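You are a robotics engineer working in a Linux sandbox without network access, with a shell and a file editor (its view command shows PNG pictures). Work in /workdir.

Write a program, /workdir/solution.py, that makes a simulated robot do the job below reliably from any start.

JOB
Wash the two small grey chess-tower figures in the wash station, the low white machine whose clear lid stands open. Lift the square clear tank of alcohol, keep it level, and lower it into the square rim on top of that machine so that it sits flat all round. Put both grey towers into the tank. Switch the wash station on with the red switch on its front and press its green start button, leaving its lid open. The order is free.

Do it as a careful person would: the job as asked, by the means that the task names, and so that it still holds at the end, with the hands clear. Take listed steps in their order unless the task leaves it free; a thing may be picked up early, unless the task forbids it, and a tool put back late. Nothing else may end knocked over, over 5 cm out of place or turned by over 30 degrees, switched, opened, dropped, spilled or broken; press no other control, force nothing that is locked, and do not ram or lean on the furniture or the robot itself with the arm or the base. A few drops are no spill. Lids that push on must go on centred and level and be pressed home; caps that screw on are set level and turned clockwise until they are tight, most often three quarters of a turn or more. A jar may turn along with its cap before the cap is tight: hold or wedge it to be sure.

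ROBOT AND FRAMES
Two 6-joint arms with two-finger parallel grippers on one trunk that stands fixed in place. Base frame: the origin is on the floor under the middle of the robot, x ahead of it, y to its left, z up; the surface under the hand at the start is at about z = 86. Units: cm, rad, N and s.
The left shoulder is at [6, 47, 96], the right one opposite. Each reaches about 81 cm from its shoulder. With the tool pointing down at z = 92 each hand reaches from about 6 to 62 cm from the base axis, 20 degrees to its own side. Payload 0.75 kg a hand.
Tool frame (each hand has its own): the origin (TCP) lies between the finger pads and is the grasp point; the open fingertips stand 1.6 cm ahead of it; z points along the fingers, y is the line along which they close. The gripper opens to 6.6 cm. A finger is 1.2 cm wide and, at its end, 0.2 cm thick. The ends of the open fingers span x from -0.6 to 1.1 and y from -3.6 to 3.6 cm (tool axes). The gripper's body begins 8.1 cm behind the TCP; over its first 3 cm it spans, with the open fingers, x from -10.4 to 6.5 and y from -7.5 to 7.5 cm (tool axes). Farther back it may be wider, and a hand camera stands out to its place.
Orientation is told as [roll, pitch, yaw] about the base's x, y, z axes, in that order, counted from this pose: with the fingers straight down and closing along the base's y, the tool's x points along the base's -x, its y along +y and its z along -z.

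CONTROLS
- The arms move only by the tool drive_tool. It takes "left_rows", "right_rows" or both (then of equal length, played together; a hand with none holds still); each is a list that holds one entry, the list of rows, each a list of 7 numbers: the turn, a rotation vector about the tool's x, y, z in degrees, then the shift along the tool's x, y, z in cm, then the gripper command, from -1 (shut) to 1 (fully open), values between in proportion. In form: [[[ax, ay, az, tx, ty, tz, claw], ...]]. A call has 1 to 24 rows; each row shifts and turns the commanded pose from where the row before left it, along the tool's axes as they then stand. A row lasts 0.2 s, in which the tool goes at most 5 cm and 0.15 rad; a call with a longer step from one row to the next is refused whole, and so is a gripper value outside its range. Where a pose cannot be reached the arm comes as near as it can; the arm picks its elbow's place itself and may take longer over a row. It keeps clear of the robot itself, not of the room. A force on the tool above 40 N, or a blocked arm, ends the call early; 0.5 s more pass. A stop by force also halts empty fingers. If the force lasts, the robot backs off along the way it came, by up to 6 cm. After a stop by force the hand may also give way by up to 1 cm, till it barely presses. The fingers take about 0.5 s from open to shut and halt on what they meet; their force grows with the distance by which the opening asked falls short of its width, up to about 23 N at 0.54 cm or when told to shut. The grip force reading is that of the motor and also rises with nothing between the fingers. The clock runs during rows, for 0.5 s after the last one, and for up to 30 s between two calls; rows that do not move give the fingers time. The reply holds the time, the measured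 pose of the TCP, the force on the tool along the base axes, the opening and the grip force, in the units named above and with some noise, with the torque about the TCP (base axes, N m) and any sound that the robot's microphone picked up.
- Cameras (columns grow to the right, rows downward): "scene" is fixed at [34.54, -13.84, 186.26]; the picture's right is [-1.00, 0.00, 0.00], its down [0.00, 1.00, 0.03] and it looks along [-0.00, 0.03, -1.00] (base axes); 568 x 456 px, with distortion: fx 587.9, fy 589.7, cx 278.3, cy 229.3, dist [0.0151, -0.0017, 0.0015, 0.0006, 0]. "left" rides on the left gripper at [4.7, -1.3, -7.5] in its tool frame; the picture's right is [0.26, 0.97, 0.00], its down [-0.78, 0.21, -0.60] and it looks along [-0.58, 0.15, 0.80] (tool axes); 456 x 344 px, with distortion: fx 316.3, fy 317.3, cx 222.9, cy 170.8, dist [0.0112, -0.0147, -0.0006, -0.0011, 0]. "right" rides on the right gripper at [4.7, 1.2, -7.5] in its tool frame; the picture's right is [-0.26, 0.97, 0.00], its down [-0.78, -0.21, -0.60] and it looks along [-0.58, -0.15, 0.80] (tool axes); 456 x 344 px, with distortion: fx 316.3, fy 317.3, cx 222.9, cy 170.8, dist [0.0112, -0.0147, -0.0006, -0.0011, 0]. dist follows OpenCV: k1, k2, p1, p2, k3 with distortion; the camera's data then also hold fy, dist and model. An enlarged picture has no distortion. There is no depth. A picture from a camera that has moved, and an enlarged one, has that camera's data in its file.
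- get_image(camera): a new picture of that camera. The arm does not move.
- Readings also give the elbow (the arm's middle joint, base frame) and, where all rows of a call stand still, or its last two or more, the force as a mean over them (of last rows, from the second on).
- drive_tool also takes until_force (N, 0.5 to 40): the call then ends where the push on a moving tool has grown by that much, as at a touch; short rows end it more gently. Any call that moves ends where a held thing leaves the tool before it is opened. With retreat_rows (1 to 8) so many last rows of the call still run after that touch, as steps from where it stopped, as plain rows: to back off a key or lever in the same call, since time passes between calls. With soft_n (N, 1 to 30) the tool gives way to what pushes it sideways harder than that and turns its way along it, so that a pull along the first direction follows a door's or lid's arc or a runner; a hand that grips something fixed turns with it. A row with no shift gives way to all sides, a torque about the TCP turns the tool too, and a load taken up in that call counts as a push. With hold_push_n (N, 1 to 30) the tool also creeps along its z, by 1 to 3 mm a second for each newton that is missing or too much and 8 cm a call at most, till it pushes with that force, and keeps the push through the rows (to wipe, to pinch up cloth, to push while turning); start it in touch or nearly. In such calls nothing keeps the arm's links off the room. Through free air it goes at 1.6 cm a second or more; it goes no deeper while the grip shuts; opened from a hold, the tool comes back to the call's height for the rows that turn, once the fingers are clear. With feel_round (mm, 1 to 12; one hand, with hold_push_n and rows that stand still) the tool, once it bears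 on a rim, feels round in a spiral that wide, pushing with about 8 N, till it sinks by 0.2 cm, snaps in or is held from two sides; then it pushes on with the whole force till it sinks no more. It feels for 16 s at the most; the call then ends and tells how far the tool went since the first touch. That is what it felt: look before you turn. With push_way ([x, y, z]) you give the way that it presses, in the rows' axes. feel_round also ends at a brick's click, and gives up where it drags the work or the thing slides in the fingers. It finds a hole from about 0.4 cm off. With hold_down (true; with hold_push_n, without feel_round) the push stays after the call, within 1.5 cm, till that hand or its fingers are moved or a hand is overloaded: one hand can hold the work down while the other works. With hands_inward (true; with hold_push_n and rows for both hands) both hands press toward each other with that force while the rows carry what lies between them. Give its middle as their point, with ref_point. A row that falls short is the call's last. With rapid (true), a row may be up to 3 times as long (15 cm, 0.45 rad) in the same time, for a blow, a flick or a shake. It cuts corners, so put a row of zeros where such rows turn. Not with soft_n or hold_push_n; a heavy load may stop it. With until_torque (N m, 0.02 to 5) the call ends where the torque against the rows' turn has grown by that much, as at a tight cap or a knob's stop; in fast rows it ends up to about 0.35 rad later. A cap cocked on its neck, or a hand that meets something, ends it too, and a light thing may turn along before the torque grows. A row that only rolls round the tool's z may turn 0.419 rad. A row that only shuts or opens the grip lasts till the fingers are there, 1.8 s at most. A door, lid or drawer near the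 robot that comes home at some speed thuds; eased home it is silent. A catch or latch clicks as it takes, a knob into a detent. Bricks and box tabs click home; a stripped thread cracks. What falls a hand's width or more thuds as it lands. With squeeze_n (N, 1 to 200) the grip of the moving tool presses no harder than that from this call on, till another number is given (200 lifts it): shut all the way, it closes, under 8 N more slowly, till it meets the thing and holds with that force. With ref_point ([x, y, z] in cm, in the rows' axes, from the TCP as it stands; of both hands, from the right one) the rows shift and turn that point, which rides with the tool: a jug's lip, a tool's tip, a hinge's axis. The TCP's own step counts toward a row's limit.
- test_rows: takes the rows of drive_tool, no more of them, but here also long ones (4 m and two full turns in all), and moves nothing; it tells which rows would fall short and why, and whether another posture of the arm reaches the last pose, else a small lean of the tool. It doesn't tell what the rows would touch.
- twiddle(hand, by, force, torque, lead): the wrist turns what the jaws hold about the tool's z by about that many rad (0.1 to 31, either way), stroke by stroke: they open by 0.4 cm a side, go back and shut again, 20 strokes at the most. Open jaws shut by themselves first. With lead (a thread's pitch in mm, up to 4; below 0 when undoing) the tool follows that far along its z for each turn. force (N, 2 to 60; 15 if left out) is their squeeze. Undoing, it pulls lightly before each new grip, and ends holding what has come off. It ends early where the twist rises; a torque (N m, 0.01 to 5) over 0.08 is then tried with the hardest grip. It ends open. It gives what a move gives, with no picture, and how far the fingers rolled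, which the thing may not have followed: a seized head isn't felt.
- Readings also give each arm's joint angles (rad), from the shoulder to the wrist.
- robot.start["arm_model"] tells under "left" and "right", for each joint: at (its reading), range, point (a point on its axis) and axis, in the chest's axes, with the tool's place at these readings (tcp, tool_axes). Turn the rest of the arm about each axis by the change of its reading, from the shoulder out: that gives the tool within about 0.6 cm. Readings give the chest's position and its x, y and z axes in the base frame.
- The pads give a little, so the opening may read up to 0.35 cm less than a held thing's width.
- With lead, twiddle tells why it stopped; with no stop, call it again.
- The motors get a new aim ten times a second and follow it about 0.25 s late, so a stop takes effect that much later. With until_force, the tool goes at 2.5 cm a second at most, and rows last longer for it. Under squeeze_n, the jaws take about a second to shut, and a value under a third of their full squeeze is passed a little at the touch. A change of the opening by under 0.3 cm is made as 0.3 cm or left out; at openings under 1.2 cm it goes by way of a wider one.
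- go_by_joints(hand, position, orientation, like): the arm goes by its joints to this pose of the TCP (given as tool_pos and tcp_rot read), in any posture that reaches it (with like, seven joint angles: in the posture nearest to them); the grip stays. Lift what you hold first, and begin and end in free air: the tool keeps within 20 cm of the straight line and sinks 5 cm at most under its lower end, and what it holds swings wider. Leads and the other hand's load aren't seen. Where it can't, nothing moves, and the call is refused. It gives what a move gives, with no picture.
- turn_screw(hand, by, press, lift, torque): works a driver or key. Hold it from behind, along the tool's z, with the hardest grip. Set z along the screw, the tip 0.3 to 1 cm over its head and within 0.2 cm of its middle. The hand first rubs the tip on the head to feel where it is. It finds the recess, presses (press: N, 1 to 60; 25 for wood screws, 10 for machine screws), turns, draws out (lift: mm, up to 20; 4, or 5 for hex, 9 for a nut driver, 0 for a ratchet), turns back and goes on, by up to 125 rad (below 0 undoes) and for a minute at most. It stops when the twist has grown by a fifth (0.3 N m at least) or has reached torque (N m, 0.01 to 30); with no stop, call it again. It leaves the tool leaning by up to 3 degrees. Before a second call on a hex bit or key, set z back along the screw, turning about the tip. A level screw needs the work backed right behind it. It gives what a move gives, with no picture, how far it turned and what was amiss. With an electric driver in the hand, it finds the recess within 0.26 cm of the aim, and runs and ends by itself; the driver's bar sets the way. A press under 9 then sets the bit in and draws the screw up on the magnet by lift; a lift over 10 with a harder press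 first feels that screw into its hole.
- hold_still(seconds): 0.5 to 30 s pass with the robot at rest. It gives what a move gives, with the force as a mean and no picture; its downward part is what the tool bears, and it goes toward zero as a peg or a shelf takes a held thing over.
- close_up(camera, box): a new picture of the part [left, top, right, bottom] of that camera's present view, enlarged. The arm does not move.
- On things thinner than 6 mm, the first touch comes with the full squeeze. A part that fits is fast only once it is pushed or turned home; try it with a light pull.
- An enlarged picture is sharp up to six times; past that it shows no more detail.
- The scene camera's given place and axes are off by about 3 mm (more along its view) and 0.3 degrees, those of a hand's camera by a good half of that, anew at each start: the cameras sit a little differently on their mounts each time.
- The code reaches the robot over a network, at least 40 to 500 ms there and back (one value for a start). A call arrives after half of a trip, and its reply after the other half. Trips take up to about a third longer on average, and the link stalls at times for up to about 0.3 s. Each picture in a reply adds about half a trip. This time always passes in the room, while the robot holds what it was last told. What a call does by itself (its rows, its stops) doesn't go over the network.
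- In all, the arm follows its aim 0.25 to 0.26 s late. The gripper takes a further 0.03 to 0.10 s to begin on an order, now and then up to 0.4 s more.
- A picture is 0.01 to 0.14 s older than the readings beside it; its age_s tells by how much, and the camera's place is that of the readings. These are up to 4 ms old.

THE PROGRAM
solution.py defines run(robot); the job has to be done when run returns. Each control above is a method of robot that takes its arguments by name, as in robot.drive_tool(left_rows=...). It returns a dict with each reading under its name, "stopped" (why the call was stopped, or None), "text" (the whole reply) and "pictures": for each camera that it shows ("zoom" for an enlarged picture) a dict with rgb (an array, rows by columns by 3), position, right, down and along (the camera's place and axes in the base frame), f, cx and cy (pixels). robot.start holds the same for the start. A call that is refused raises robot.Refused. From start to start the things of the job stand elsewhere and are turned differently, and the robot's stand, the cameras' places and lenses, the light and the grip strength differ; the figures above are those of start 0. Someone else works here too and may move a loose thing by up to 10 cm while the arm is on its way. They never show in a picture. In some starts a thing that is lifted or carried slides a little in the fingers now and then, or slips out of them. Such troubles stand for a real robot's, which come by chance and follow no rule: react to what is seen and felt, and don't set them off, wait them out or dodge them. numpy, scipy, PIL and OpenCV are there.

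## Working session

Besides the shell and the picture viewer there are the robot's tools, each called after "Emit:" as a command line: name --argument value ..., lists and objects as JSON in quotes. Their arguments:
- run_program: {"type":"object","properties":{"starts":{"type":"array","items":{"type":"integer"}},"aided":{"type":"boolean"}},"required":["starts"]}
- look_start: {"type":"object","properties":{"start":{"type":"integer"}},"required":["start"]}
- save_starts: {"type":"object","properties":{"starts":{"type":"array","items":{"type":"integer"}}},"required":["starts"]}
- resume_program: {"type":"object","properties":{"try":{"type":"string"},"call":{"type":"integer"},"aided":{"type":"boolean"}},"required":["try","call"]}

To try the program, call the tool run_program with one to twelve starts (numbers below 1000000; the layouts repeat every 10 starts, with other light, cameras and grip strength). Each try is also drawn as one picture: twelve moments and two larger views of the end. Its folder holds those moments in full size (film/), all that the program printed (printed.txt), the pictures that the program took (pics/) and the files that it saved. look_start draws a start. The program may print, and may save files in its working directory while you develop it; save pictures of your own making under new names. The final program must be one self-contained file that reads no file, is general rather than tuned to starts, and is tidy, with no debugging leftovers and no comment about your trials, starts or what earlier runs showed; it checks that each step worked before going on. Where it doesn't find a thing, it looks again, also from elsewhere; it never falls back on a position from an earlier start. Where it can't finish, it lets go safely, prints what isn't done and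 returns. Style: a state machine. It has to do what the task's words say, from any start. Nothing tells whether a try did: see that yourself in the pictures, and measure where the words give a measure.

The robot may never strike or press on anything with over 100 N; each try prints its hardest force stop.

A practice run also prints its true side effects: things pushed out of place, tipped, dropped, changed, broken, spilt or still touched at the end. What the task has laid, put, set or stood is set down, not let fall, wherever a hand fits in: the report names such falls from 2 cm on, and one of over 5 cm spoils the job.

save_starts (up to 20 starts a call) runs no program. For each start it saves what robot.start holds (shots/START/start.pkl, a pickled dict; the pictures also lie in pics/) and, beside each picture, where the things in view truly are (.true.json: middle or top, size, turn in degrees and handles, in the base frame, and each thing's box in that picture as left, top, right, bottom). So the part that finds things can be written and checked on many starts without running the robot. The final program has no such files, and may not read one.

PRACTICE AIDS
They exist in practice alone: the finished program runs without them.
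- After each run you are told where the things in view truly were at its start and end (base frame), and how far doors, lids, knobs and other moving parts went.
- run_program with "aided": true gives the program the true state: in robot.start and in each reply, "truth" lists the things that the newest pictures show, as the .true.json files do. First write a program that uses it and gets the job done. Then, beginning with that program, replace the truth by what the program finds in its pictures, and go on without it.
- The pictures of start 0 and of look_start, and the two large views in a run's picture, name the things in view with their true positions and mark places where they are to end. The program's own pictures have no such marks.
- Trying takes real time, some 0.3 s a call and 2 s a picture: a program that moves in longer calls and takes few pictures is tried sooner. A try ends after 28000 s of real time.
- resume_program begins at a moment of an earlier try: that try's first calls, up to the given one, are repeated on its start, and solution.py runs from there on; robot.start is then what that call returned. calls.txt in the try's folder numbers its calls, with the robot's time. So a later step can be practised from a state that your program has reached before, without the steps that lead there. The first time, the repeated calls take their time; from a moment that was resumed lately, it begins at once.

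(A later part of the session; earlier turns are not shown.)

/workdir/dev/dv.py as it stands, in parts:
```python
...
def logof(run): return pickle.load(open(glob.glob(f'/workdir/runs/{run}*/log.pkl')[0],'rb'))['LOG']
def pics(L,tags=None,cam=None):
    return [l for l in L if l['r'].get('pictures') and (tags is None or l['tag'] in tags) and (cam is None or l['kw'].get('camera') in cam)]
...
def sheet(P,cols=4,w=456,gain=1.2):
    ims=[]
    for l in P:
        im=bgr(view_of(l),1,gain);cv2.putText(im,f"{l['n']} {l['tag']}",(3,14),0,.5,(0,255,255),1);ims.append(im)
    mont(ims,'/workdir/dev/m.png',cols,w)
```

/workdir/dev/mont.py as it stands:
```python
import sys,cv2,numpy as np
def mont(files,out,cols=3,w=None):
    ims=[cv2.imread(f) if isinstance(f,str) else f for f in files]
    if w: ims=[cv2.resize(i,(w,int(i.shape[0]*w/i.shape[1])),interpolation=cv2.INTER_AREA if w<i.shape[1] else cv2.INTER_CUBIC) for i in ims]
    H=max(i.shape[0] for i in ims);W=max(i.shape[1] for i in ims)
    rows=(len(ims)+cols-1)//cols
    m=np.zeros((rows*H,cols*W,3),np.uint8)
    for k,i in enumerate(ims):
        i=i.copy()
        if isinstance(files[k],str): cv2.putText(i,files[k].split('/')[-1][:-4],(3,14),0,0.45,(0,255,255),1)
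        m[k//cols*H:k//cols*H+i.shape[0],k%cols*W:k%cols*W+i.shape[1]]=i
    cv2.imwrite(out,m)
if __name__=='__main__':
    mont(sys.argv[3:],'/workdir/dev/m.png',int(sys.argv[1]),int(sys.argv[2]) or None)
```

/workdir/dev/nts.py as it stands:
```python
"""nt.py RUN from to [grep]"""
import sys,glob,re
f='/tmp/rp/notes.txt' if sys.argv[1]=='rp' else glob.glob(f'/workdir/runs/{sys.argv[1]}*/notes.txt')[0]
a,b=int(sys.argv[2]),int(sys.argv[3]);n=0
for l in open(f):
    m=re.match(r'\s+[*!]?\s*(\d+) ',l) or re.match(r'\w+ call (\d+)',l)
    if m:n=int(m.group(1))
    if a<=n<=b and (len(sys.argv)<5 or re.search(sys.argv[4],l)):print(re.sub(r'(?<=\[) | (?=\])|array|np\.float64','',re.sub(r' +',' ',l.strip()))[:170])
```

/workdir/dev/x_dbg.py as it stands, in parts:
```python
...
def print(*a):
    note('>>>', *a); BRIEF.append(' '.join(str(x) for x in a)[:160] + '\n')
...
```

```bash
cd /workdir/dev; sed -n 251,600p p_job.py
```

```text
        self.room.things["target"] = [Box(self.tower, TOWER.low, TOWER.high)]
        self.room.things["towers"] = [Box(tower, TOWER.low, TOWER.high) for tower in self.towers]
        return self.fetch_tower

    def fetch_tower(self):
        pick = Pick(self.right, self.tower, (0, 10, 18), (0,))
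        if pick.mark < (-8 if self.relayed else -1.5):
            other = Pick(self.left, self.tower, np.arange(-10, 61, 10), np.arange(-20, 21, 10))
            pick = (pick, other)[best_of(np.array([pick.mark, other.mark + 2]), "take the tower")]
        arm, grasp = pick.arm, self.tower.inv() @ pick.pose
        self.hover_over_tower(arm, grasp @ TOWER_HOVER)
        pick.pose = self.tower @ grasp
        arm.opening = ROUND_TOWER
        if not arm.reach(pick.pose):
            raise Trouble("the fingers do not get round the tower")
        arm.set_fingers(0)
        self.pick, arm.load = pick, arm.pose.inv()(self.tower(TOWER.corners()))
        self.room.things["target"] = []
        self.check_tower()
        arm.push(6 * Z)
        self.check_tower()
        return self.dunk_tower if arm is self.right else self.relay_tower

    def holds_tower(self):
        return 1.4 < self.pick.arm.gap < 3.4

    def check_tower(self):
        if not self.holds_tower():
            raise Trouble("the tower is not in the fingers")

    def set_tower_down(self, pose, height, opening):
        """Tells whether the tower was still in the fingers when it stood."""
        arm = self.pick.arm
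        if self.holds_tower() and arm.miss(pose) > height + 1.5:
            arm.travel(pose.shifted(height * Z))
        if self.holds_tower():
            arm.reach(pose.shifted(height * Z), 0.4)
            arm.reach(pose, 0.25, step=0.7)
        held = self.holds_tower()
        self.lost += not held and np.linalg.norm((arm.pose.p - self.tank.p)[:2]) < 12
        self.pick = None
        self.let_go(arm, opening, max(height, 6) * Z)
        return held

    def let_go(self, arm, opening, way_out):
        arm.set_fingers(opening)
        arm.load = NOTHING
        arm.push(way_out)

    def relay_tower(self):
        """The left hand stands the tower where the right one can take it."""
        self.failures[self.part] += self.relayed
        self.relayed = True
        self.set_tower_down(plan_relay(self.pick, self.right, self.station, self.front), 4, ROUND_TOWER)
        return self.survey_towers

    def dunk_tower(self):
        dunk = plan_dunk(self.pick, self.tank)
        self.hover_over_tank(dunk.shifted(10 * Z))
        if not self.set_tower_down(dunk, 10, OFF_TOWER):
            raise Trouble("the tower left the fingers early")
        self.dunked, self.relayed = self.dunked + 1, False
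        return self.survey_towers

    # -------- the tank

    def survey_tank(self):
        if self.tank is self.seat:
            return self.regrip_tank
        self.find(self.find_tank, "the tank is")
        self.home = self.tank
        self.face_station(self.left)
        return self.grip_tank

    def grip_tank(self):
        self.grip, self.seat = plan_wall_grip(self.right, self.tank, self.station)
        self.right.opening = FULL_GAP
        self.hover_over_tank(self.tank @ self.grip @ TANK_HOVER)
        self.pinch_wall(self.tank)
        self.check_tank()
        return self.lift_tank

    def regrip_tank(self):
        """Takes the tank again where it stands askew on the rim."""
        self.park(self.right)
        self.face_station(self.left)
        tank = self.watch_loose_tank()
        self.right.travel(tank @ self.grip @ TANK_HOVER)
        self.right.reach(tank @ self.grip @ TANK_HOVER, 0.3)
        self.pinch_wall(tank)
        return self.seat_tank if self.lift_off_rim() else self.release_tank

    def pinch_wall(self, tank):
        arm = self.right
        arm.opening = ROUND_WALL
        if not arm.reach(tank @ self.grip):
            raise Trouble("the fingers do not get round the tank's wall")
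        arm.set_fingers(0)
        if not 0.12 < arm.gap < 0.45:
            self.let_go(arm, ROUND_WALL, -8 * arm.pose.R[:, 2])
            raise Trouble("the tank's wall is not between the fingers")
        held = arm.pose.inv() @ tank
        self.droop = Pose(R=about(X, DROOP * np.sign(held.p[1])))
        self.set_hold(self.droop @ held)
        self.gap_limit = arm.gap + 0.155
        self.room.things.update(tank=[], washing=[])

    def set_hold(self, hold):
        self.hold, self.right.load = hold, hold(TANK.corners())

    def carried(self):
        return self.right.pose @ self.hold

    def move_tank(self, pose, within, tries, step):
        self.right.reach(pose @ self.hold.inv(), within, tries, step=step, degrees=1.0)

    def holds_tank(self):
        """A tank that has slid down pries the fingers farther apart."""
        return 0.12 < self.right.gap < self.gap_limit + 0.02 * self.failures[SEATING]

    def lift_tank(self):
        for height, tries in zip(np.linspace(4, BODY_HEIGHT + CARRY_HEIGHT, 4), (1, 1, 1, 3)):
            self.move_tank(self.home.shifted(height * Z), 0.5, tries, 0.4)
            if not self.holds_tank():
                raise Trouble("the tank slid in the fingers")
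            self.gap_limit = min(self.gap_limit, self.right.gap + 0.045)
        return self.carry_tank

    def carry(self, end):
        """Where the arm stops on its own strain, it sinks a little, and goes on lower."""
        arm = self.right
        for sunk in (0, 1.0, 1.6):
            way = plan_carry(self.room, self.carried(), end.shifted(-sunk * Z)) @ self.hold.inv()
            way = way.nudged(-arm.drift.at(arm.posture(way)))
            arrived = arm.drive(list(way[1:].nudged(arm.aim.minus(way[0]))))
            if arm.gap < 0.12:
                raise Trouble("the tank left the fingers")
            if arrived:
                return
        raise Trouble("the tank did not get to its place")

    def beyond_seat(self, height):
        """The tank a little beyond the seat, with the corner that is nearest to the arm dipped."""
        axes = self.station.R
        return self.seat.nudged(np.r_[axes @ (BEYOND, BEYOND, height), axes @ np.radians([DIP, -DIP, 0])])

    def carry_tank(self):
        self.carry(self.beyond_seat(ARRIVAL_HEIGHT).shifted(self.station.R @ (-1, -1, 0)))
        return self.seat_tank

    def watch_tank(self, guesses, spread):
        """The tank's pose over the rim, as the left hand's camera sees it from one place or another."""
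        around = self.station(grid((-9.5, 9.5), (-9.5, 9.5), (0, guesses[0].p[2] - self.station.p[2] + 9)))
        for shift in (None, 2 * Z - 2 * X, 0 * Z):
            if shift is not None:
                self.face_station(self.left, shift)
            seen = sight_tank_over_rim(self.left.look(around), self.station, guesses, spread, self.right)
            if seen:
                return seen
        raise Trouble("the tank is not seen over the rim")

    def watch_loose_tank(self):
        return self.watch_tank([self.seat], spread_of(0.5, 0.6, 2.5, 2))

    def measure_hold(self, spread, slides):
        """How the tank hangs in the fingers, where it may have slid down by about one of the slides.
        A tilt toward the camera hardly shows, so that part of the sighting is mostly left out."""
        seen = self.watch_tank([self.carried().shifted(-slide * Z) for slide in slides], spread)
        across = unit(np.cross(Z, seen.p - self.left.pose.p))
        unsure = across * (across @ seen.minus(self.carried())[3:])
        self.set_hold(self.right.pose.inv() @ seen.nudged(np.r_[0, 0, 0, -0.75 * unsure], seen(5 * Z)))

    def seated(self, within):
        """Tells whether all corners of the tank's bottom are inside the rim, and within this height of the seat."""
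        off = self.seat.inv() @ self.watch_loose_tank()
        return np.abs(off.p[:2]).max() < 0.55 and off(square(TANK_HALF, 0, 1))[:, 2].max() < within

    def seat_tank(self):
        """Dips one corner into the rim, draws it into the rim's corner, and lets the tank down."""
        arm = self.right
        for _ in range(3):
            self.measure_hold(spread_of(0.5, 1.0, 2, 2), (0, 2.5))
            self.move_tank(self.beyond_seat(HOVER_HEIGHT), 0.3, 3, 0.4)
            self.measure_hold(spread_of(0.3, 0.3, 1, 1), (0,))
            self.move_tank(self.beyond_seat(HOVER_HEIGHT), 0.25, 2, 0.3)
            self.sag[3:] = arm.aim.minus(arm.reading)[3:]
            self.move_tank(self.beyond_seat(0.8), 0.3, 1, 0.2)
            arm.push(self.station.R @ (-1, -1, 0) * (BEYOND + 0.3), 0.15)
            self.move_upright(self.seat, np.zeros(6), self.droop)
            if self.seated(1.05) or not self.lift_off_rim():
                return self.release_tank
        raise Trouble("the tank does not go into the rim")

    def move_upright(self, place, lead, droop=Pose()):
        """One move, to the height and the tilt of the place. The arm is too near its stretch here to overshoot."""
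        arm = self.right
        aim = (place @ self.hold.inv() @ droop).nudged(lead - arm.drift.at(arm.q))
        return arm.push(aim.minus(arm.aim) * [0, 0, 1, 1, 1, 1], 0.25, 1.0)

    def lift_off_rim(self):
        """Tells whether the tank came free; if not, it is let down again."""
        if self.move_upright(self.beyond_seat(HOVER_HEIGHT), self.sag) and self.holds_tank():
            return True
        self.feel_tank_down(self.seat)
        return False

    def feel_tank_down(self, place):
        """Lowers the tank, however it hangs, till the arm no longer sags, and unwinds the hand as the load goes."""
        arm = self.right
        rest = (place @ self.hold.inv() @ self.droop).nudged(-arm.drift.at(arm.q))
        borne = 0
        while borne < 1:
            borne = 1 if arm.aim.p[2] < rest.p[2] else np.clip(1 + (arm.reading.p[2] - arm.aim.p[2]) / 1.2, 0, 1)
            if not arm.push(np.r_[-0.7 * Z * (borne < 1), borne * rest.minus(arm.aim)[3:]], 0.35, 1.5):
                break

    def let_tank_go(self, place):
        self.hold = None
        self.let_go(self.right, ROUND_WALL, -8 * self.right.pose.R[:, 2])
        self.place_tank(place)

    def tank_near(self, place):
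        return np.linalg.norm((self.carried().p - place.p)[:2]) < 4

    def put_tank_back(self):
        """Onto the table where it stood, unless it is over the rim and does not come free of it."""
        held, place = self.right.gap > 0.12, self.home
        if held and not self.tank_near(self.home):
            rise = max(self.seat.p[2] + 3.5 - self.carried().p[2], 0)
            self.move_tank(self.carried().shifted(rise * Z), 0.5, 2, 0.4)
        if self.tank_near(self.seat) and not (held and self.carried().p[2] > self.seat.p[2] + 2.3):
            place = self.seat
        elif held:
            if not self.tank_near(self.home):
                self.carry(self.home.shifted((BODY_HEIGHT + CARRY_HEIGHT) * Z))
            self.move_tank(self.home.shifted(3.5 * Z), 0.4, 1, 0.5)
        if held:
            self.feel_tank_down(place)
        self.let_tank_go(place)

    def release_tank(self):
        self.let_tank_go(self.seat)
        self.park(self.right)
        if not self.seated(0.75):
            raise Trouble("the tank sits on the rim's edge")
        self.park()
        if self.lost and self.tower_left_behind():
            self.done.discard(LOADING)
            self.failures[LOADING] = ATTEMPTS
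        return self.succeed()

    def tower_left_behind(self):
        """One that fell beside the tank may have been hidden by it."""
        view = self.overhead()
        self.room.hide(view, "station", "machines")
        return self.find_loose_towers(self.overhead, view, 0)

    # -------- the controls

    def sight_panel(self, spread):
        view = self.right.look()
        fit = fit_panel(view, self.station, spread, self.right.pose.p)
        if fit.share < 0.55 or fit.visible.sum() < 35:
            raise Trouble("the front panel is not made out")
        return view, fit

    def read_panel(self):
        """How far the switch is slid, and what the display says."""
        self.right.opening = FULL_GAP
        self.right.travel(self.look_pose(self.right, PANEL_LOOK))
        view, fit = self.sight_panel(spread_of(1.0, 1.0, 3, 3))
        self.right.learn(self.station, fit)
        return switch_slid(view, fit.pose), message(view, fit.pose)

    def face_control(self, place):
        """Brings the TCP near this place of the station, and returns the station's pose as seen from there."""
        hover = self.station @ Pose(place, AT_PANEL) @ PANEL_HOVER
        self.right.travel(hover)
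        self.right.reach(hover, 0.4)
        return self.sight_panel(spread_of(0.35, 0.35, 0.8, 0.8))[1].pose

    def switch_on(self):
        """Slides the switch with the inner face of an open finger."""
        arm = self.right
        self.park(self.left)
        slid, text = self.read_panel()
        if not text:
            place = SWITCH_OFF + (-1.1, 2.35 - FULL_GAP / 2, 0.9)
            panel = self.face_control(place)
            length = 3.6 + 0.3 * self.failures[self.part]
            stroke = [panel @ Pose(place - y * Y, AT_PANEL) for y in np.linspace(0, length, 7)]
            if not (arm.reach(stroke[0]) and arm.reach(stroke[2])):
                raise Trouble("the finger does not get beside the switch")
            for pose in stroke[3:] + stroke[4:5]:
                arm.reach(pose, 0.1, 1, step=0.2)
            arm.back_off(7)
            slid, text = self.read_panel()
        if not text or (slid or 0) < SWITCH_TRAVEL - 0.5:
            raise Trouble("the switch is not at ON")
        return self.succeed()

    def press_start(self):
        """Presses the button with the shut fingertips until it clicks."""
        arm = self.right
        place = BUTTON_FACE + (-2.6, 0, 0.85)
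        arm.opening = FULL_GAP
        panel = self.face_control(place)
        start = panel @ Pose(place, AT_PANEL)
        arm.set_fingers(0)
        if not arm.reach(start):
            raise Trouble("the fingers do not get before the button")
        clicked = False
        for _ in range(16):
            moving = arm.push(0.3 * panel.R[:, 0], 0.15)
            clicked = "click" in arm.heard
            if clicked and moving:
                arm.push(0.15 * panel.R[:, 0], 0.15)
            if clicked or not moving or panel.inv()(arm.pose.p)[0] > place[0] + 2.6:
                break
        arm.reach(start, 0.5, 1)
        arm.back_off(7)
        _, text = self.read_panel()
        if text == "NO TANK" and SEATING in self.done:
            self.done.remove(SEATING)
            raise Trouble("the station does not feel the tank")
        if not clicked and text in ("", "READY"):
            raise Trouble("the button gave no answer")
        return self.succeed()


def run(robot):
    Job(robot).run()
```

```bash
cd /workdir/dev; cat dv.py h5.py x_dbg.py; ls ../runs/024_start21 ../runs/024_start21/pics | head -80; cat ../runs/024_start21/printed.txt
```

```text
import sys,pickle,json,glob,time
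sys.path.insert(0,'/workdir/dev')
from mont import mont
def load(*parts):
    for p in parts: exec(compile(open(f'/workdir/dev/p_{p}.py').read(),p,'exec'),globals())
import os;load(*[p for p in 'head geom edge station arm room scene tank panel plan'.split() if os.path.exists(f'/workdir/dev/p_{p}.py')])
np.set_printoptions(precision=2,suppress=True,linewidth=200)
R0=np.diag([-1.,1.,-1.])
def tool_of(r,side): return Pose(r[side+'_tool_pos'],Rotation.from_euler('xyz',r[side+'_tcp_rot']).as_matrix()@R0)
def show(view,fits,s=1.5,txt=''):
    im=cv2.resize(np.uint8(view.rgb[:,:,::-1]*np.where(view.free,1,.6)[...,None]),None,fx=s,fy=s,interpolation=cv2.INTER_CUBIC)
    for f in fits:
        px=np.vstack([view.project(g.frame(f.pose)(g.found.points))+(0 if g.view is view else 1e4) for g in f.sights])
        for u,h,v in zip(px,f.hit,f.visible):
            if v:cv2.circle(im,tuple(np.int32(((u+.5)*s-.5)*16)),16,(0,200,0) if h else (0,0,255),-1,cv2.LINE_AA,4)
    cv2.putText(im,txt,(3,im.shape[0]-6),0,.5,(0,255,255),1)
    return im
def openmask(v,side):
    for poly in ([(0,165),(122,114),(145,145),(100,344),(0,344)],[(318,64),(456,70),(456,344),(450,344),(318,106)]):
        P=np.array(poly)
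        if side=='left':P=np.stack([446-P[:,0],P[:,1]],1);P[P[:,0]==446,0]=456
        cv2.fillPoly(v.free,[np.int32(P)],0)
ST={0:(51,-8),1:(51,-8),2:(51,-8),4:(51,-8),7:(51,-8),3:(46,-3),5:(46,-8),8:(46,-8),6:(56,-13),9:(51,-13)}
TW={0:[(32.7,16),(37.3,6.9)],1:[(34.6,5.7),(48.7,15.4)],2:[(35.9,-6.7),(37,14.6)],3:[(30.2,4.6),(41.9,11.9)],4:[(31.9,-3.3),(51.8,8.5)],5:[(32.1,10.8),(50.3,10.4)],6:[(42.4,5.2),(56.3,3.9)],7:[(32,-4.5),(36,14.8)],8:[(28.2,15),(56.3,11.5)],9:[(44.7,10.4),(51.5,2.5)]}
def shot(i): return pickle.load(open(f'/workdir/shots/{i}/start.pkl','rb'))
def bgr(v,s=1,gain=1): return cv2.resize(np.uint8(np.clip(v.rgb[:,:,::-1]*gain,0,255)),None,fx=s,fy=s,interpolation=cv2.INTER_CUBIC)
def line(im,v,a,b,s=1,col=(0,255,0)):
    u=v.project(np.linspace(a,b,8));cv2.polylines(im,[np.int32(((u+.5)*s-.5)*16)],False,col,1,cv2.LINE_AA,4)
def dot(im,v,p,s=1,col=(0,255,0),r=1.2):
    for u in v.project(np.reshape(p,(-1,3))):cv2.circle(im,tuple(np.int32(((u+.5)*s-.5)*16).tolist()),int(r*16),col,-1,cv2.LINE_AA,4)
def wire(im,v,box,s=1,col=(0,255,0)):
    c=box.corners()
    for i in range(8):
        for k in(1,2,4):
            if not i&k:line(im,v,c[i],c[i|k],s,col)
def logof(run): return pickle.load(open(glob.glob(f'/workdir/runs/{run}*/log.pkl')[0],'rb'))['LOG']
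def pics(L,tags=None,cam=None):
    return [l for l in L if l['r'].get('pictures') and (tags is None or l['tag'] in tags) and (cam is None or l['kw'].get('camera') in cam)]
def view_of(l): return View(list(l['r']['pictures'].values())[0])
def sheet(P,cols=4,w=456,gain=1.2):
    ims=[]
    for l in P:
        im=bgr(view_of(l),1,gain);cv2.putText(im,f"{l['n']} {l['tag']}",(3,14),0,.5,(0,255,255),1);ims.append(im)
    mont(ims,'/workdir/dev/m.png',cols,w)
"""map of the best pick mark over the table"""
from dv import *
import dv;dv.load('job');from dv import *
class Rb: pass
def setup(i):
    r=Rb();r.start=shot(i);j=Job(r);st=Pose([*ST[i%10],92]);j.station=st;j.front=-20.5
    j.room.things.update(station=station_boxes(st),lid=lid_boxes(st),machines=machine_boxes(Box(st@Pose((-1,38,-6)),CHAMBER.low-.4,CHAMBER.high+.4))+machine_boxes(Box(st@Pose((0,-42.5,-6)),PRINTER.low-.4,PRINTER.high+.4)))
    j.place_tank(st@Pose((-4,-21,-6)));return j
if __name__=='__main__':
  for i in map(int,sys.argv[1:]):
    j=setup(i);print('layout',i,j.station.p)
    ys=np.arange(34,-34,-2.5);print('     '+''.join('%5.0f'%y for y in ys))
    for x in np.arange(16,-21,-2.5):
        row=''
        for y in ys:
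            t=j.station@Pose((x,y,-6))
            if j.room.distance(t(2*Z))<2: row+='    .';continue
            a=Pick(j.right,t,(0,10,18),(0,)).mark
            if a>-1.5: row+='    R';continue
            b=Pick(j.left,t,np.arange(-10,51,10),np.arange(-20,21,10)).mark+2
            row+=' ####' if max(a,b)<-50 else '%4.0f'%max(a,b)+('r' if a>b else 'l')
        print('%5.0f'%x+row)


# ================================================================ development wrapper
import pickle, sys, io, traceback, time
np.set_printoptions(precision=2, suppress=True, linewidth=200)
LOG, OUT, BRIEF, FITS = [], [], [], []
def note(*a):
    OUT.append(' '.join(str(x) for x in a) + '\n')
def print(*a):
    note('>>>', *a); BRIEF.append(' '.join(str(x) for x in a)[:160] + '\n')
class Spy:
    def __init__(s, robot):
        s.robot = robot; s.start = robot.start; s.Refused = robot.Refused; s.tag = ''; s.last = robot.start; s.known = {}; s.n = 0; s.pics = 0
        s.truth = {}; s.see(robot.start)
    def see(s, r):
        for t in r.get('truth', []):
            s.truth[t['name']] = t
            if not any(w in t['name'] for w in ('wash', 'tower')): continue
            now = (t.get('centre'), t.get('tilt'), t.get('yaw') if 'tank' in t['name'] or t['name'] == 'wash station' else 0, t.get('now'))
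            if s.known.get(t['name']) != now and (t['name'] in s.known or 'station ' not in t['name']): note('     *', s.n, t['name'], now)
            s.known[t['name']] = now
    def __getattr__(s, name):
        def call(**kw):
            r = getattr(s.robot, name)(**kw); s.n += 1
            if 'left_tool_pos' in r: s.last = {k: v for k, v in r.items() if k not in ('pictures', 'truth')}
            LOG.append(dict(tag=s.tag, call=name, kw=kw, r=r, last=s.last, n=s.n))
            ex = [l for l in r['text'].split('\n') if l and not l.startswith(('t:', 'left_', 'right_', 'chest', 'right joints', 'left joints', 'stops so far'))]
            if name == 'drive_tool' and (ex or r['stopped']):
                note('   !', s.n, s.tag, r['t'], r['stopped'], ex)
                if r['stopped'] or 'click' not in str(ex): BRIEF.append(f"! {s.n} {s.tag} {r['stopped']} {ex}"[:170] + '\n')
            if r.get('pictures'): s.pics += 1; s.see(r)
            return r
        return call
SPY = None
def overlay(fit, txt):
    view = fit.sights[0].view
    im = np.uint8(np.clip(view.rgb[:, :, ::-1] * np.where(view.free, 1.15, .7)[..., None], 0, 255)).copy()
    px = np.vstack([view.project(g.frame(fit.pose)(g.found.points)) for g in fit.sights])
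    for u, h, v in zip(px, fit.hit, fit.visible):
        if v: cv2.circle(im, tuple(np.int32(u * 16).tolist()), 16, (0, 200, 0) if h else (0, 0, 255), -1, cv2.LINE_AA, 4)
    cv2.putText(im, txt, (3, im.shape[0] - 6), 0, .5, (0, 255, 255), 1)
    FITS.append((SPY.n, txt, cv2.imencode('.jpg', im, [1, 88])[1]))
def watch_fit(name):
    f = globals()[name]
    def g(view, guess, *a, **k):
        fit = f(view, guess, *a, **k); d = fit.pose.minus(guess)
        if name != 'fit_tower' or guess.tilt < 45 or fit.share > .55:
            note('   ', SPY.n, name, '%.2f/%d' % (fit.share, fit.visible.sum()), 'at', fit.pose.p, 'moved', d[:3], np.degrees(d[3:]).round(1))
            overlay(fit, '%d %s %.2f/%d' % (SPY.n, name[4:], fit.share, fit.visible.sum()))
        return fit
    globals()[name] = g
for name in 'fit_station refit_station fit_tank fit_tower fit_tank_over_rim fit_panel'.split(): watch_fit(name)
def watch(owner, name, after):
    f = getattr(owner, name) if owner else globals()[name]
    def g(*a, **k):
        r = f(*a, **k); after(r, *a, **k); return r
    g.__name__ = name
    if owner: setattr(owner, name, g)
    else: globals()[name] = g
def arm_note(what):
    def after(r, a, *args, **k):
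        e = a.reading.minus(a.aim); L = SPY.last
        extra = 'miss %s' % args[0].minus(a.pose)[:3] if what == 'reach' else ''
        note('   ', SPY.n, a.side[0], what, r if r is not None else '', 'at', a.pose.p, extra, 'lag', e[:3].round(1), 'F', L[a.side + '_contact_force'], 'gap', a.gap, 'slack %.0f' % a.chain.slack(a.reading), 'clear %.1f' % a.clearance(a.q))
    return after
for name in ('reach', 'travel', 'set_fingers'): watch(Arm, name, arm_note(name))
_push = Arm.push
def push(a, *args, **k):
    r = _push(a, *args, **k)
    if sys._getframe(1).f_code.co_name != 'reach': arm_note('push')(r, a)
    return r
Arm.push = push
watch(Arm, 'learn', lambda r, a, *_: note('    drift', a.side, a.drift.at(a.q)[:3], np.degrees(a.drift.at(a.q)[3:]).round(1)))
watch(Pick, '__init__', lambda r, p, *_: note('    pick', p.arm.side, 'mark %.1f' % p.mark, 'lean', p.lean, 'bank', p.bank, 'heading %.0f' % wrapped(p.pose.yaw - 180, 360)))
watch(None, 'towers_in_tank', lambda r, v, k: note('    in tank', [k.inv()(p)[:2] for p in r]))
watch(None, 'spot_towers', lambda r, *_, **k: note('    spots', [p[:2] for p in r]))
watch(None, 'find_machines', lambda r, v, s, f: note('    front', f, 'machines', [(s.inv()(m.pose.p)[:2], m.high[2]) for m in r]))
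watch(None, 'plan_wall_grip', lambda r, *_: note('    grip', r[0].p, r[0].R[:, 2], 'seat yaw', r[1].yaw))
watch(None, 'changed_area', lambda r, *_: note('    changed', r))
watch(None, 'switch_slid', lambda r, *_: note('    slid', r))
watch(None, 'message', lambda r, *_: note('    text', r))
watch(Job, 'watch_tank', lambda r, j, *_: note('    tank over seat', j.station.inv()(r.p), np.degrees(r.minus(j.seat)[3:]).round(1), 'middle', r(5 * Z) - j.station.p))
def extra(r, j, g, s):
    j.overhead(round_about(j.station(6 * Z), 14))
    LOG[-2]['meta'] = dict(station=(j.station.p, j.station.R), guess=(g[0].p, g[0].R), spread=s, seen=(r.p, r.R), seat=(j.seat.p, j.seat.R), left=(j.left.pose.p, j.left.pose.R), right=(j.right.pose.p, j.right.pose.R))
watch(Job, 'watch_tank', extra)
def staged(name):
    f = getattr(Job, name)
    def g(self, *a):
        SPY.tag = name; note(name, 'call', SPY.n, 't', SPY.last.get('t')); return f(self, *a)
    g.__name__ = name; setattr(Job, name, g)
for name in STATES: staged(name)
def run(robot):
    global SPY
    SPY = Spy(robot); t0 = time.process_time()
    try: main(SPY)
    except Exception: print(traceback.format_exc()[-160:]); note(traceback.format_exc())
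    finally:
        if type(robot).__name__ != 'R': pickle.dump(dict(LOG=LOG, start=SPY.start), open('log.pkl', 'wb'))
        pickle.dump(FITS, open('fits.pkl', 'wb')); open('notes.txt', 'w').write(''.join(OUT))
        sys.stdout.write(''.join(BRIEF[:12]) + f"t {SPY.last.get('t')} calls {SPY.n} pics {SPY.pics} cpu {time.process_time()-t0:.0f}\n")
def main(robot): Job(robot).run()
../runs/024_start21:
calls.txt
film
film.png
fits.pkl
log.pkl
notes.txt
pics
printed.txt
solution.py

../runs/024_start21/pics:
000_left.json
000_left.png
000_right.json
000_right.png
000_scene.json
000_scene.png
004_scene.json
004_scene.png
005_scene.json
005_scene.png
006_zoom.json
006_zoom.png
007_zoom.json
007_zoom.png
008_zoom.json
008_zoom.png
010_zoom.json
010_zoom.png
013_left.json
013_left.png
017_right.json
017_right.png
019_scene.json
019_scene.png
020_zoom.json
020_zoom.png
021_zoom.json
021_zoom.png
022_zoom.json
022_zoom.png
023_zoom.json
023_zoom.png
026_right.json
026_right.png
029_scene.json
029_scene.png
030_zoom.json
030_zoom.png
031_zoom.json
031_zoom.png
032_zoom.json
032_zoom.png
033_zoom.json
033_zoom.png
036_left.json
036_left.png
054_scene.json
054_scene.png
055_zoom.json
055_zoom.png
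056_zoom.json
056_zoom.png
057_zoom.json
057_zoom.png
059_zoom.json
059_zoom.png
063_right.json
063_right.png
073_scene.json
073_scene.png
081_scene.json
081_scene.png
082_zoom.json
082_zoom.png
083_zoom.json
083_zoom.png
084_zoom.json
084_zoom.png
faults ['blind3']
fetch_tower: the tower is not where it was
survey_towers: the tank or a tower is not in sight
survey_towers: the tank or a tower is not in sight
survey_towers: the tank or a tower is not in sight
survey_towers: the tank or a tower is not in sight
survey_towers: the tank or a tower is not in sight
injected blind 3
seat_tank: blind
! 178 recover stopped in row 19 (right hand): the force on the tool passed its limit at 40 N (the readings are from after the stop); the commanded pose is now the measure
switch_on: the switch is not at ON
switch_on: the switch is not at ON
t 616.9 calls 261 pics 120 cpu 202
```

```bash
cd /workdir/dev; python nts.py 024_start21 70 112 | cut -c1-200; echo ......; python nts.py 024_start21 205 262 | cut -c1-200
```

```text
70 fit_tank 1.00/120 at [47.26 -29.38 86.] moved [-0.49 -0.12 -0.] [-0. 0. -0.1]
in tank [([2.25, -0.5])]
spots [([37.21, -2.27]), ([59.25, -31.24]), ([63.73, -14.73])]
71 fit_tower 0.41/70 at [36.73 -2.07 86.] moved [-0.48 0.2 -0.] [-0. 0. 0.]
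72 fit_tower 0.13/70 at [59.3 -31.22 86.] moved [0.05 0.02 -0.] [0. -0. -0.]
73 l travel at [26.79 13.33 117.32] lag [0.3 0.1 -0.1] F [-9.4, 15.7, -15.7] gap 6.6 slack 4 clear 6.4
74 fit_station 0.94/180 at [51.06 -8.02 92.01] moved [-0.16 0.23 -0.] [0. 0. -0.5]
75 fit_tank 0.32/96 at [72.21 -24.92 86.] moved [-1.23 0.26 -0.] [-0. 0. -4.6]
76 l travel at [20.17 36.17 111.87] lag [0.1 0.2 -0.1] F [4.9, -6.3, 9.7] gap 6.6 slack 22 clear 6.3
77 r travel at [26.54 -15.73 117.1] lag [-0.1 -0.1 -0.1] F [-6.9, -11.5, -14.2] gap 6.6 slack 6 clear 6.0
78 fit_station 0.96/142 at [51.25 -8.13 92.01] moved [0.19 -0.11 0.] [0. -0. 0.3]
79 fit_tank 0.85/71 at [47.17 -29.15 86.01] moved [-0.54 -1.02 0.] [0. -0. 0.2]
in tank [([0.25, 1.]), ([4. , -0.5])]
spots [([35.76, -2.1]), ([67.24, -13.66])]
80 fit_tower 0.82/22 at [37.26 -1.83 86.] moved [1.5 0.27 0.] [0. -0. 0.]
80 fit_tower 0.65/20 at [36.03 -2.51 87.65] moved [2.67 -0.41 0.] [0. 0. 16.6]
80 fit_tower 0.63/19 at [36.26 -2.71 87.65] moved [2.19 1.08 0.] [-0. 0. -8.5]
80 fit_tower 0.58/19 at [40.79 -2.69 87.65] moved [2.63 -0.59 0.] [-0. 0. -7.9]
80 fit_tower 0.74/19 at [39.93 0.7 87.65] moved [2.47 1.1 0.] [-0. 0. -4.7]
81 r travel at [19.75 -36.18 111.96] lag [-0.3 -0.2 -0.] F [4.9, 3.9, 8.9] gap 6.6 slack 22 clear 6.0
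>>> survey_towers: the tank or a tower is not in sight
recover call 81 t 182.6
survey_towers call 81 t 182.6
82 fit_station 0.94/240 at [51.22 -8.25 92.01] moved [-0.03 -0.12 0.] [-0. -0. 0.2]
83 fit_tank 1.00/120 at [47.26 -29.38 86.] moved [-0.49 -0.12 -0.] [-0. 0. -0.1]
in tank [([2.25, -0.25])]
spots [([37.21, -2.27]), ([59.25, -31.24]), ([63.73, -14.73]), ([63.71, -0.73])]
84 fit_tower 0.47/70 at [36.69 -2.2 86.] moved [-0.52 0.08 -0.] [-0. -0. 0.]
85 fit_tower 0.19/70 at [59.31 -30.71 86.] moved [0.06 0.53 -0.] [0. -0. -0.]
86 fit_station 0.94/240 at [51.22 -8.25 92.01] moved [0. 0. 0.] [-0. -0. 0.]
87 fit_tank 1.00/120 at [47.26 -29.38 86.01] moved [-0.49 -0.12 -0.] [-0. 0. -0.1]
in tank [([2.5, -0.5])]
spots [([37.21, -2.27]), ([59.25, -31.24]), ([63.73, -14.73]), ([63.71, -0.73])]
88 fit_tower 0.41/70 at [36.72 -2.06 86.] moved [-0.49 0.21 -0.] [-0. 0. 0.]
89 fit_tower 0.10/70 at [59.24 -31.22 86.] moved [-0.01 0.02 0.] [0. -0. 0.]
90 l travel at [26.66 13.26 117.29] lag [0.2 0.1 -0.1] F [-9.9, 16.4, -15.6] gap 6.6 slack 4 clear 6.4
91 fit_station 0.92/180 at [51.02 -8.01 92.01] moved [-0.2 0.24 -0.] [0. 0. -0.5]
92 fit_tank 0.24/120 at [71.38 -24.19 86.01] moved [-3.02 0.01 -0.] [0. -0. -18.9]
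93 l travel at [20. 36.15 111.88] lag [-0. 0.2 -0.1] F [8.0, -4.1, 9.5] gap 6.6 slack 22 clear 6.3
94 r travel at [26.5 -15.74 117.14] lag [-0.1 -0.1 -0.1] F [-7.3, -12.1, -12.9] gap 6.6 slack 6 clear 6.0
95 fit_station 0.97/142 at [51.26 -8.13 92.01] moved [0.24 -0.12 0.] [0. -0. 0.3]
96 fit_tank 0.82/73 at [47.19 -29.14 86.01] moved [-0.53 -1.02 0.] [0. -0. 0.1]
in tank [([0.25, 1.]), ([4. , -0.5])]
spots [([35.27, -2.6]), ([67.25, -13.66])]
97 fit_tower 0.81/21 at [37.28 -1.82 86.] moved [2.01 0.78 0.] [0. -0. 0.]
97 fit_tower 0.68/19 at [36.04 -2.51 87.65] moved [3.17 0.09 0.] [0. 0. 16.1]
97 fit_tower 0.61/18 at [36.24 -2.69 87.65] moved [2.67 1.61 0.] [-0. 0. -9.4]
97 fit_tower 0.63/19 at [40.82 -2.66 87.65] moved [3.15 -0.06 0.] [-0. 0. -7.4]
97 fit_tower 0.78/18 at [39.84 0.82 87.65] moved [2.88 1.73 0.] [-0. 0. -2.5]
98 r travel at [20.09 -36.18 112.23] lag [0.1 -0.2 0.2] F [3.1, 4.4, 8.9] gap 6.6 slack 22 clear 6.0
>>> survey_towers: the tank or a tower is not in sight
recover call 98 t 221.9
survey_towers call 98 t 221.9
99 fit_station 0.94/240 at [51.22 -8.25 92.01] moved [-0.04 -0.12 0.] [-0. -0. 0.2]
100 fit_tank 1.00/120 at [47.26 -29.38 86.01] moved [-0.49 -0.12 -0.] [-0. 0. -0.1]
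in tank [([2.5, -0.5])]
spots [([37.21, -2.27]), ([59.25, -31.24]), ([63.73, -14.73]), ([63.71, -0.73])]
101 fit_tower 0.40/70 at [36.73 -2.07 86.] moved [-0.48 0.21 -0.] [-0. 0. 0.]
102 fit_tower 0.20/70 at [59.29 -30.68 86.] moved [0.04 0.56 -0.] [-0. -0. 0.]
103 fit_station 0.94/240 at [51.22 -8.25 92.01] moved [0. 0. 0.] [-0. -0. -0.]
104 fit_tank 1.00/120 at [47.26 -29.38 86.01] moved [-0.49 -0.12 -0.] [-0. 0. -0.1]
in tank [([2.25, -0.25])]
spots [([37.21, -2.27]), ([59.25, -31.24]), ([63.73, -14.73])]
105 fit_tower 0.47/70 at [36.69 -2.21 86.] moved [-0.52 0.06 -0.] [-0. 0. 0.]
106 fit_tower 0.16/70 at [59.41 -31.51 86.] moved [0.16 -0.27 0.] [0. -0. -0.]
107 l travel at [26.7 13.41 117.49] lag [0.3 0.2 0.1] F [-9.3, 15.9, -16.6] gap 6.6 slack 4 clear 6.4
108 fit_station 0.93/180 at [51.01 -7.99 92.01] moved [-0.21 0.26 -0.] [0. 0. -0.5]
109 fit_tank 0.47/96 at [75.07 -16.6 86.01] moved [2.65 2.56 0.] [0. 0. 8.7]
110 l travel at [19.93 36.1 112.05] lag [-0.1 0.1 0.1] F [5.8, -5.7, 9.5] gap 6.6 slack 22 clear 6.3
111 r travel at [26.48 -15.49 116.97] lag [-0.1 0.1 -0.3] F [-6.5, -11.5, -13.4] gap 6.6 slack 6 clear 6.0
112 fit_station 0.97/144 at [51.28 -8.12 92.01] moved [0.27 -0.13 0.] [0. -0. 0.4]
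......
205 r reach True at [41.38 -29.44 92.48] miss [0.06 0.01 0.03] lag [0.1 0.2 -0.4] F [11.3, 9.1, 0.3] gap 2.79 slack 13 clear 1.1
206 r set_fingers at [41.31 -29.48 92.46] lag [0.1 0.2 -0.4] F [7.8, 8.2, 0.2] gap 0.27 slack 13 clear -0.1
* 207 wash tank ([47.7, -29.4, 91.0], 0, 177.0, None)
* 207 washed tower figure ([52.4, -25.1, 91.2], 0, 0, None)
changed 0.0
lift_tank call 207 t 484.5
208 r reach False at [41. -29.32 95.] miss [0.31 -0.15 1.45] lag [-0.3 0.3 -1.9] F [16.4, 12.6, -13.1] gap 0.37 slack 14 clear 2.0
209 r reach True at [41.29 -29.44 99.12] miss [0.02 -0.03 0.07] lag [-0.3 0.4 -1.9] F [2.5, 0.5, -21.0] gap 0.37 slack 13 clear 3.4
210 r reach True at [41.34 -29.33 101.86] miss [-0.04 -0.14 0.07] lag [-0.3 0.5 -2.] F [1.4, 2.8, -20.5] gap 0.37 slack 12 clear 3.7
211 r reach True at [41.48 -29.46 104.87] miss [-0.18 -0.02 -0.21] lag [-0.1 0.5 -1.8] F [1.4, 1.3, -20.1] gap 0.37 slack 10 clear 3.5
carry_tank call 211 t 495.8
seat_tank call 213 t 504.8
* 214 wash tank ([50.2, -9.2, 100.8], 4, -88.0, None)
* 214 washed tower figure ([45.6, -4.9, 100.8], 4, 0, None)
214 refit_station 1.00/88 at [51.28 -8.25 92.02] moved [0.07 0.01 0.01] [0.1 -0. 0.1]
214 fit_tank_over_rim 0.70/131 at [50.44 -8.78 95.75] moved [-0.47 0.74 -0.2] [5.8 3.7 2.]
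214 fit_tank_over_rim 0.69/131 at [50.44 -8.79 95.75] moved [-0.46 0.74 2.29] [5.7 3.6 2.]
214 fit_tank_over_rim 0.10/91 at [48. -12.18 92.38] moved [-0.7 -0.46 -1.08] [-1.2 1.4 -0.2]
214 fit_tank_over_rim 0.72/131 at [50.38 -8.71 95.76] moved [1.67 0.81 2.31] [6.3 4. 2.3]
214 fit_tank_over_rim 0.71/131 at [50.36 -8.69 95.77] moved [1.66 -1.37 2.31] [6.4 4.1 2.3]
214 fit_tank_over_rim 0.71/131 at [50.42 -8.75 95.75] moved [-0.48 2.97 2.3] [6.2 3.9 2.1]
214 fit_tank_over_rim 0.72/131 at [50.41 -8.73 95.76] moved [-0.5 0.79 2.3] [6.2 3.9 2.1]
214 fit_tank_over_rim 0.72/131 at [50.4 -8.72 95.76] moved [-0.51 -1.4 2.3] [6.2 3.9 2.1]
214 fit_tank_over_rim 0.69/131 at [50.68 -9.14 95.69] moved [-2.42 2.58 2.23] [5.4 3.3 1.4]
214 fit_tank_over_rim 0.73/131 at [50.41 -8.74 95.75] moved [-2.69 0.78 2.3] [6.2 3.9 2.]
214 fit_tank_over_rim 0.73/131 at [50.4 -8.72 95.76] moved [-2.7 -1.4 2.3] [6.2 3.9 2.]
tank over seat [-0.77 -0.52 3.74] [7.1 -0.6 1.9] middle [-0.82 -1.14 8.7]
* 215 wash tank ([50.4, -9.1, 101.0], 4, -88.0, None)
* 215 washed tower figure ([45.7, -4.8, 101.0], 4, 0, None)
216 r reach True at [51.52 -14.35 101.29] miss [0. -0.2 -0.01] lag [-0.2 -0.1 -2.] F [-17.4, -16.9, -16.2] gap 0.37 slack 10 clear 0.8
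* 217 wash tank ([51.4, -7.5, 99.8], 3, -90.0, None)
* 217 washed tower figure ([46.8, -3.1, 99.8], 3, 0, None)
217 refit_station 0.97/75 at [51.29 -8.24 92.02] moved [0.08 0.03 0.01] [0.1 -0. 0.1]
217 fit_tank_over_rim 0.70/131 at [51.74 -7.61 94.75] moved [-0.12 -0.18 0.1] [1.3 1.9 0.5]
217 fit_tank_over_rim 0.23/121 at [49.61 -10.06 95.31] moved [-0.05 -0.43 0.66] [0.7 0.5 0.1]
217 fit_tank_over_rim 0.71/131 at [51.7 -7.59 94.76] moved [2.03 -0.16 0.11] [1. 1.9 0.8]
217 fit_tank_over_rim 0.55/111 at [50.83 -6.05 94.93] moved [1.16 -0.82 0.27] [-0.6 0.4 -0.5]
217 fit_tank_over_rim 0.72/131 at [51.75 -7.59 94.73] moved [-0.12 2.03 0.07] [2. 2.4 0.1]
217 fit_tank_over_rim 0.72/131 at [51.71 -7.55 94.74] moved [-0.15 -0.13 0.08] [2. 2.6 0.1]
217 fit_tank_over_rim 0.73/131 at [51.7 -7.53 94.74] moved [-0.17 -2.31 0.09] [2. 2.6 0.1]
217 fit_tank_over_rim 0.72/131 at [51.79 -7.63 94.71] moved [-2.28 1.99 0.06] [2. 2.3 0.]
217 fit_tank_over_rim 0.73/131 at [51.74 -7.58 94.73] moved [-2.33 -0.15 0.07] [2. 2.5 0.1]
217 fit_tank_over_rim 0.25/84 at [54.78 -5.58 95.44] moved [0.72 -0.35 0.78] [-1. 0.4 0.7]
tank over seat [0.53 0.65 2.74] [3.7 -1.5 1.2] middle [0.41 0.33 7.73]
* 218 wash tank ([51.4, -7.4, 99.8], 3, -90.0, None)
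* 218 washed tower figure ([46.9, -3.0, 99.8], 3, 0, None)
219 r reach True at [51.56 -14.08 101.19] miss [-0.15 -0.17 0.] lag [-0.1 0.1 -2.] F [10.3, 8.8, -4.0] gap 0.37 slack 10 clear 0.8
220 r reach True at [51.5 -14.34 99.61] miss [-0.09 0.09 -0.32] lag [0. 0. -1.7] F [5.3, 3.7, -0.6] gap 0.34 slack 11 clear -0.4
221 r push True at [50.61 -15.2 98.96] lag [0.1 0.2 -2.4] F [24.8, 20.0, -7.4] gap 0.37 slack 12 clear -0.6
222 r push True at [50.56 -14.81 99.09] lag [0.1 0.6 0.1] F [-7.3, -9.6, -3.5] gap 0.31 slack 9 clear -1.0
* 223 wash tank ([50.5, -8.1, 97.5], 5, -91.0, None)
* 223 washed tower figure ([46.0, -3.7, 97.4], 5, 0, None)
223 refit_station 0.99/73 at [51.3 -8.3 92.04] moved [0.09 -0.04 0.02] [0. -0.1 0.]
223 fit_tank_over_rim 0.97/78 at [51.01 -8.25 92.44] moved [-0.2 0.02 0.42] [1.4 -3.6 0.]
tank over seat [-0.2 0.02 0.42] [1.4 -3.6 0.] middle [-0.51 -0.1 5.41]
seated True
release_tank call 224 t 535.1
225 r set_fingers at [50.58 -14.83 99.12] lag [0.1 0.6 0.2] F [-3.1, -6.1, -2.2] gap 2.82 slack 9 clear -1.1
226 r push True at [46.48 -14.82 105.25] lag [0.1 0.2 -0.6] F [0.7, -0.9, -8.1] gap 2.82 slack 8 clear 6.0
227 r travel at [19.91 -36.08 112.06] lag [-0.1 -0.1 0.1] F [3.9, 5.5, 5.9] gap 6.6 slack 22 clear 6.1
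* 228 wash tank ([50.8, -8.1, 97.0], 0, -90.0, None)
* 228 washed tower figure ([47.2, -3.6, 97.2], 0, 0, None)
228 refit_station 0.99/73 at [51.28 -8.28 92.05] moved [0.07 -0.01 0.04] [-0. 0. 0.]
228 fit_tank_over_rim 0.98/83 at [50.95 -8.3 91.92] moved [-0.26 -0.04 -0.09] [0.4 0. 0.4]
tank over seat [-0.26 -0.04 -0.09] [0.4 0. 0.4] middle [-0.25 -0.07 4.91]
seated True
230 l travel at [19.9 35.92 112.26] lag [-0.1 -0.1 0.3] F [5.6, -7.3, 7.4] gap 6.6 slack 22 clear 6.3
switch_on call 230 t 548.9
231 r travel at [27.66 -8.64 99.18] lag [-0.2 -0.2 -0.2] F [-2.2, -12.3, -1.0] gap 6.6 slack 19 clear 6.2
232 fit_panel 0.96/150 at [50.98 -8.14 92.22] moved [-0.23 0.12 0.21] [0.3 -1.7 1.]
drift right [0.98 -0.37 0.24] [-1.6 0.1 -0.4]
slid -0.5499999999999847
text
233 r travel at [33.15 -1.02 94.7] lag [-0.1 -0.2 -0.] F [-4.9, -16.6, -2.7] gap 6.6 slack 11 clear 5.7
233 r reach True at [33.15 -1.02 94.7] miss [0.1 0.2 0.03] lag [-0.1 -0.2 -0.] F [-4.9, -16.6, -2.7] gap 6.6 slack 11 clear 5.7
234 fit_panel 0.88/84 at [51.43 -8.36 92.29] moved [0.22 -0.1 0.28] [0. -1.2 -0.2]
235 r reach True at [38.82 -0.85 89.8] miss [-0.02 -0.03 0.23] lag [-0.1 -0.1 -0.2] F [-8.0, -15.9, 1.9] gap 6.6 slack 10 clear -0.5
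237 r reach True at [38.83 -2.09 89.99] miss [-0.04 0.01 0.04] lag [0.1 -0. -0.8] F [8.4, 20.1, -3.2] gap 6.6 slack 11 clear -0.5
238 r reach True at [38.62 -2.61 90.11] miss [0.17 -0.07 -0.09] lag [-0.1 0.1 -0.7] F [6.7, 18.8, -4.1] gap 6.6 slack 12 clear -0.6
239 r reach True at [38.63 -3.16 90.13] miss [0.15 -0.12 -0.11] lag [-0.2 0.2 -0.6] F [6.6, 19.0, -2.6] gap 6.6 slack 12 clear -0.6
240 r reach True at [38.95 -3.78 90.13] miss [-0.17 -0.1 -0.1] lag [-0.1 0.3 -0.5] F [6.5, 16.0, -5.4] gap 6.6 slack 13 clear -0.3
241 r reach True at [38.93 -4.16 90.07] miss [-0.14 -0.32 -0.05] lag [0.1 0.6 -0.5] F [13.0, 28.2, -6.0] gap 6.6 slack 13 clear -0.3
242 r reach False at [38.72 -3.99 90.43] miss [0.07 0.71 -0.41] lag [-0. -0.1 -0.1] F [-6.0, -15.7, 0.4] gap 6.6 slack 12 clear -0.4
243 r push True at [34.25 -3.83 95.18] lag [0.1 -0.1 -0.6] F [2.0, 4.0, -5.8] gap 6.6 slack 13 clear 5.2
244 r travel at [27.87 -8.42 99.21] lag [0. -0. -0.2] F [3.3, 14.3, -0.1] gap 6.6 slack 20 clear 6.4
* 245 washed tower figure ([47.2, -3.7, 97.2], 0, 0, None)
* 245 wash station power switch ([39.4, -1.0, 89.1], None, 0, 1.4)
245 fit_panel 0.96/150 at [51.2 -8.24 92.15] moved [-0.01 0.02 0.14] [0.2 -0.6 0.6]
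drift right [1.02 -0.29 0.3] [-1.6 0.2 -0.6]
slid None
text READY
>>> switch_on: the switch is not at ON
recover call 245 t 572.0
246 r travel at [19.68 -36.28 112.08] lag [-0.3 -0.3 0.1] F [4.6, 6.6, 6.2] gap 6.6 slack 23 clear 6.1
switch_on call 246 t 576.6
247 r travel at [27.72 -8.57 99.31] lag [-0.2 -0.2 -0.1] F [-1.9, -9.8, 0.1] gap 6.6 slack 20 clear 6.4
248 fit_panel 0.96/149 at [51.22 -8.24 92.09] moved [0.01 0.03 0.08] [0.3 -0.6 0.5]
drift right [1.04 -0.23 0.34] [-1.6 0.4 -0.7]
slid None
text READY
>>> switch_on: the switch is not at ON
recover call 248 t 580.2
249 r travel at [19.81 -36.25 112.48] lag [-0.2 -0.3 0.5] F [4.0, 5.6, 7.1] gap 6.6 slack 22 clear 6.2
switch_on call 249 t 584.6
250 r travel at [27.67 -8.65 99.37] lag [-0.2 -0.3 -0.1] F [-1.9, -12.7, -1.4] gap 6.6 slack 20 clear 6.4
251 fit_panel 0.96/150 at [51.21 -8.25 92.08] moved [-0. 0.02 0.06] [0.2 -0.4 0.4]
drift right [1.05 -0.2 0.36] [-1.7 0.5 -0.8]
slid None
text READY
>>> switch_on: the switch is not at ON
recover call 251 t 588.3
252 r travel at [20.03 -36.25 111.92] lag [0. -0.3 -0.1] F [3.6, 5.2, 6.0] gap 6.6 slack 23 clear 6.2
switch_on call 252 t 592.7
253 r travel at [27.9 -8.7 99.21] lag [0. -0.3 -0.2] F [-2.8, -13.3, -1.4] gap 6.6 slack 20 clear 6.5
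254 fit_panel 0.96/150 at [51.22 -8.23 92.06] moved [0.01 0.03 0.05] [0.3 -0.3 0.5]
drift right [1.05 -0.17 0.38] [-1.7 0.5 -0.8]
slid None
text READY
>>> switch_on: the switch is not at ON
recover call 254 t 596.3
255 r travel at [20. -36.25 112.24] lag [-0. -0.3 0.3] F [3.6, 5.5, 7.4] gap 6.6 slack 22 clear 6.2
switch_on call 255 t 600.7
256 r travel at [28.03 -8.54 99.27] lag [0.2 -0.2 -0.2] F [-2.0, -12.3, -1.4] gap 6.6 slack 20 clear 6.5
257 fit_panel 0.96/150 at [51.21 -8.26 92.06] moved [0.01 0. 0.05] [0.1 -0.2 0.3]
drift right [1.05 -0.15 0.37] [-1.7 0.5 -0.9]
slid None
text READY
>>> switch_on: the switch is not at ON
recover call 257 t 604.4
258 r travel at [20.19 -36.08 112.03] lag [0.2 -0.1 0.1] F [3.3, 5.4, 6.3] gap 6.6 slack 23 clear 6.2
switch_on call 258 t 608.8
259 r travel at [27.98 -8.52 99.36] lag [0.1 -0.1 -0.1] F [-2.1, -12.0, -1.8] gap 6.6 slack 20 clear 6.5
260 fit_panel 0.96/150 at [51.23 -8.23 92.05] moved [0.02 0.04 0.03] [0.2 -0.2 0.4]
drift right [1.05 -0.13 0.38] [-1.7 0.6 -0.9]
slid None
text READY
>>> switch_on: the switch is not at ON
recover call 260 t 612.5
261 r travel at [19.86 -36.25 112.4] lag [-0.1 -0.3 0.4] F [4.0, 5.8, 7.1] gap 6.6 slack 22 clear 6.2
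finish call 261 t 616.9
>>> Not done: the towers are not both in the tank; the station is not switched on; the start button is not pressed.
```

```bash
cd /workdir/dev; python - <<'E'
from dv import *
L=logof('024_start21')
P=[l for l in pics(L) if l['n'] in (81,82,83,84,85)]+[l for l in pics(L) if l['tag']=='switch_on'][:3]
print([(l['n'],l['kw']) for l in P])
sheet(P,4,456)
E
```

```text
[(82, {'camera': 'scene'}), (83, {'camera': 'scene', 'box': [120, 82, 254, 225]}), (84, {'camera': 'scene', 'box': [258, 248, 321, 312]}), (85, {'camera': 'scene', 'box': [98, 135, 168, 203]}), (232, {'camera': 'right'}), (234, {'camera': 'right'}), (245, {'camera': 'right'})]
```

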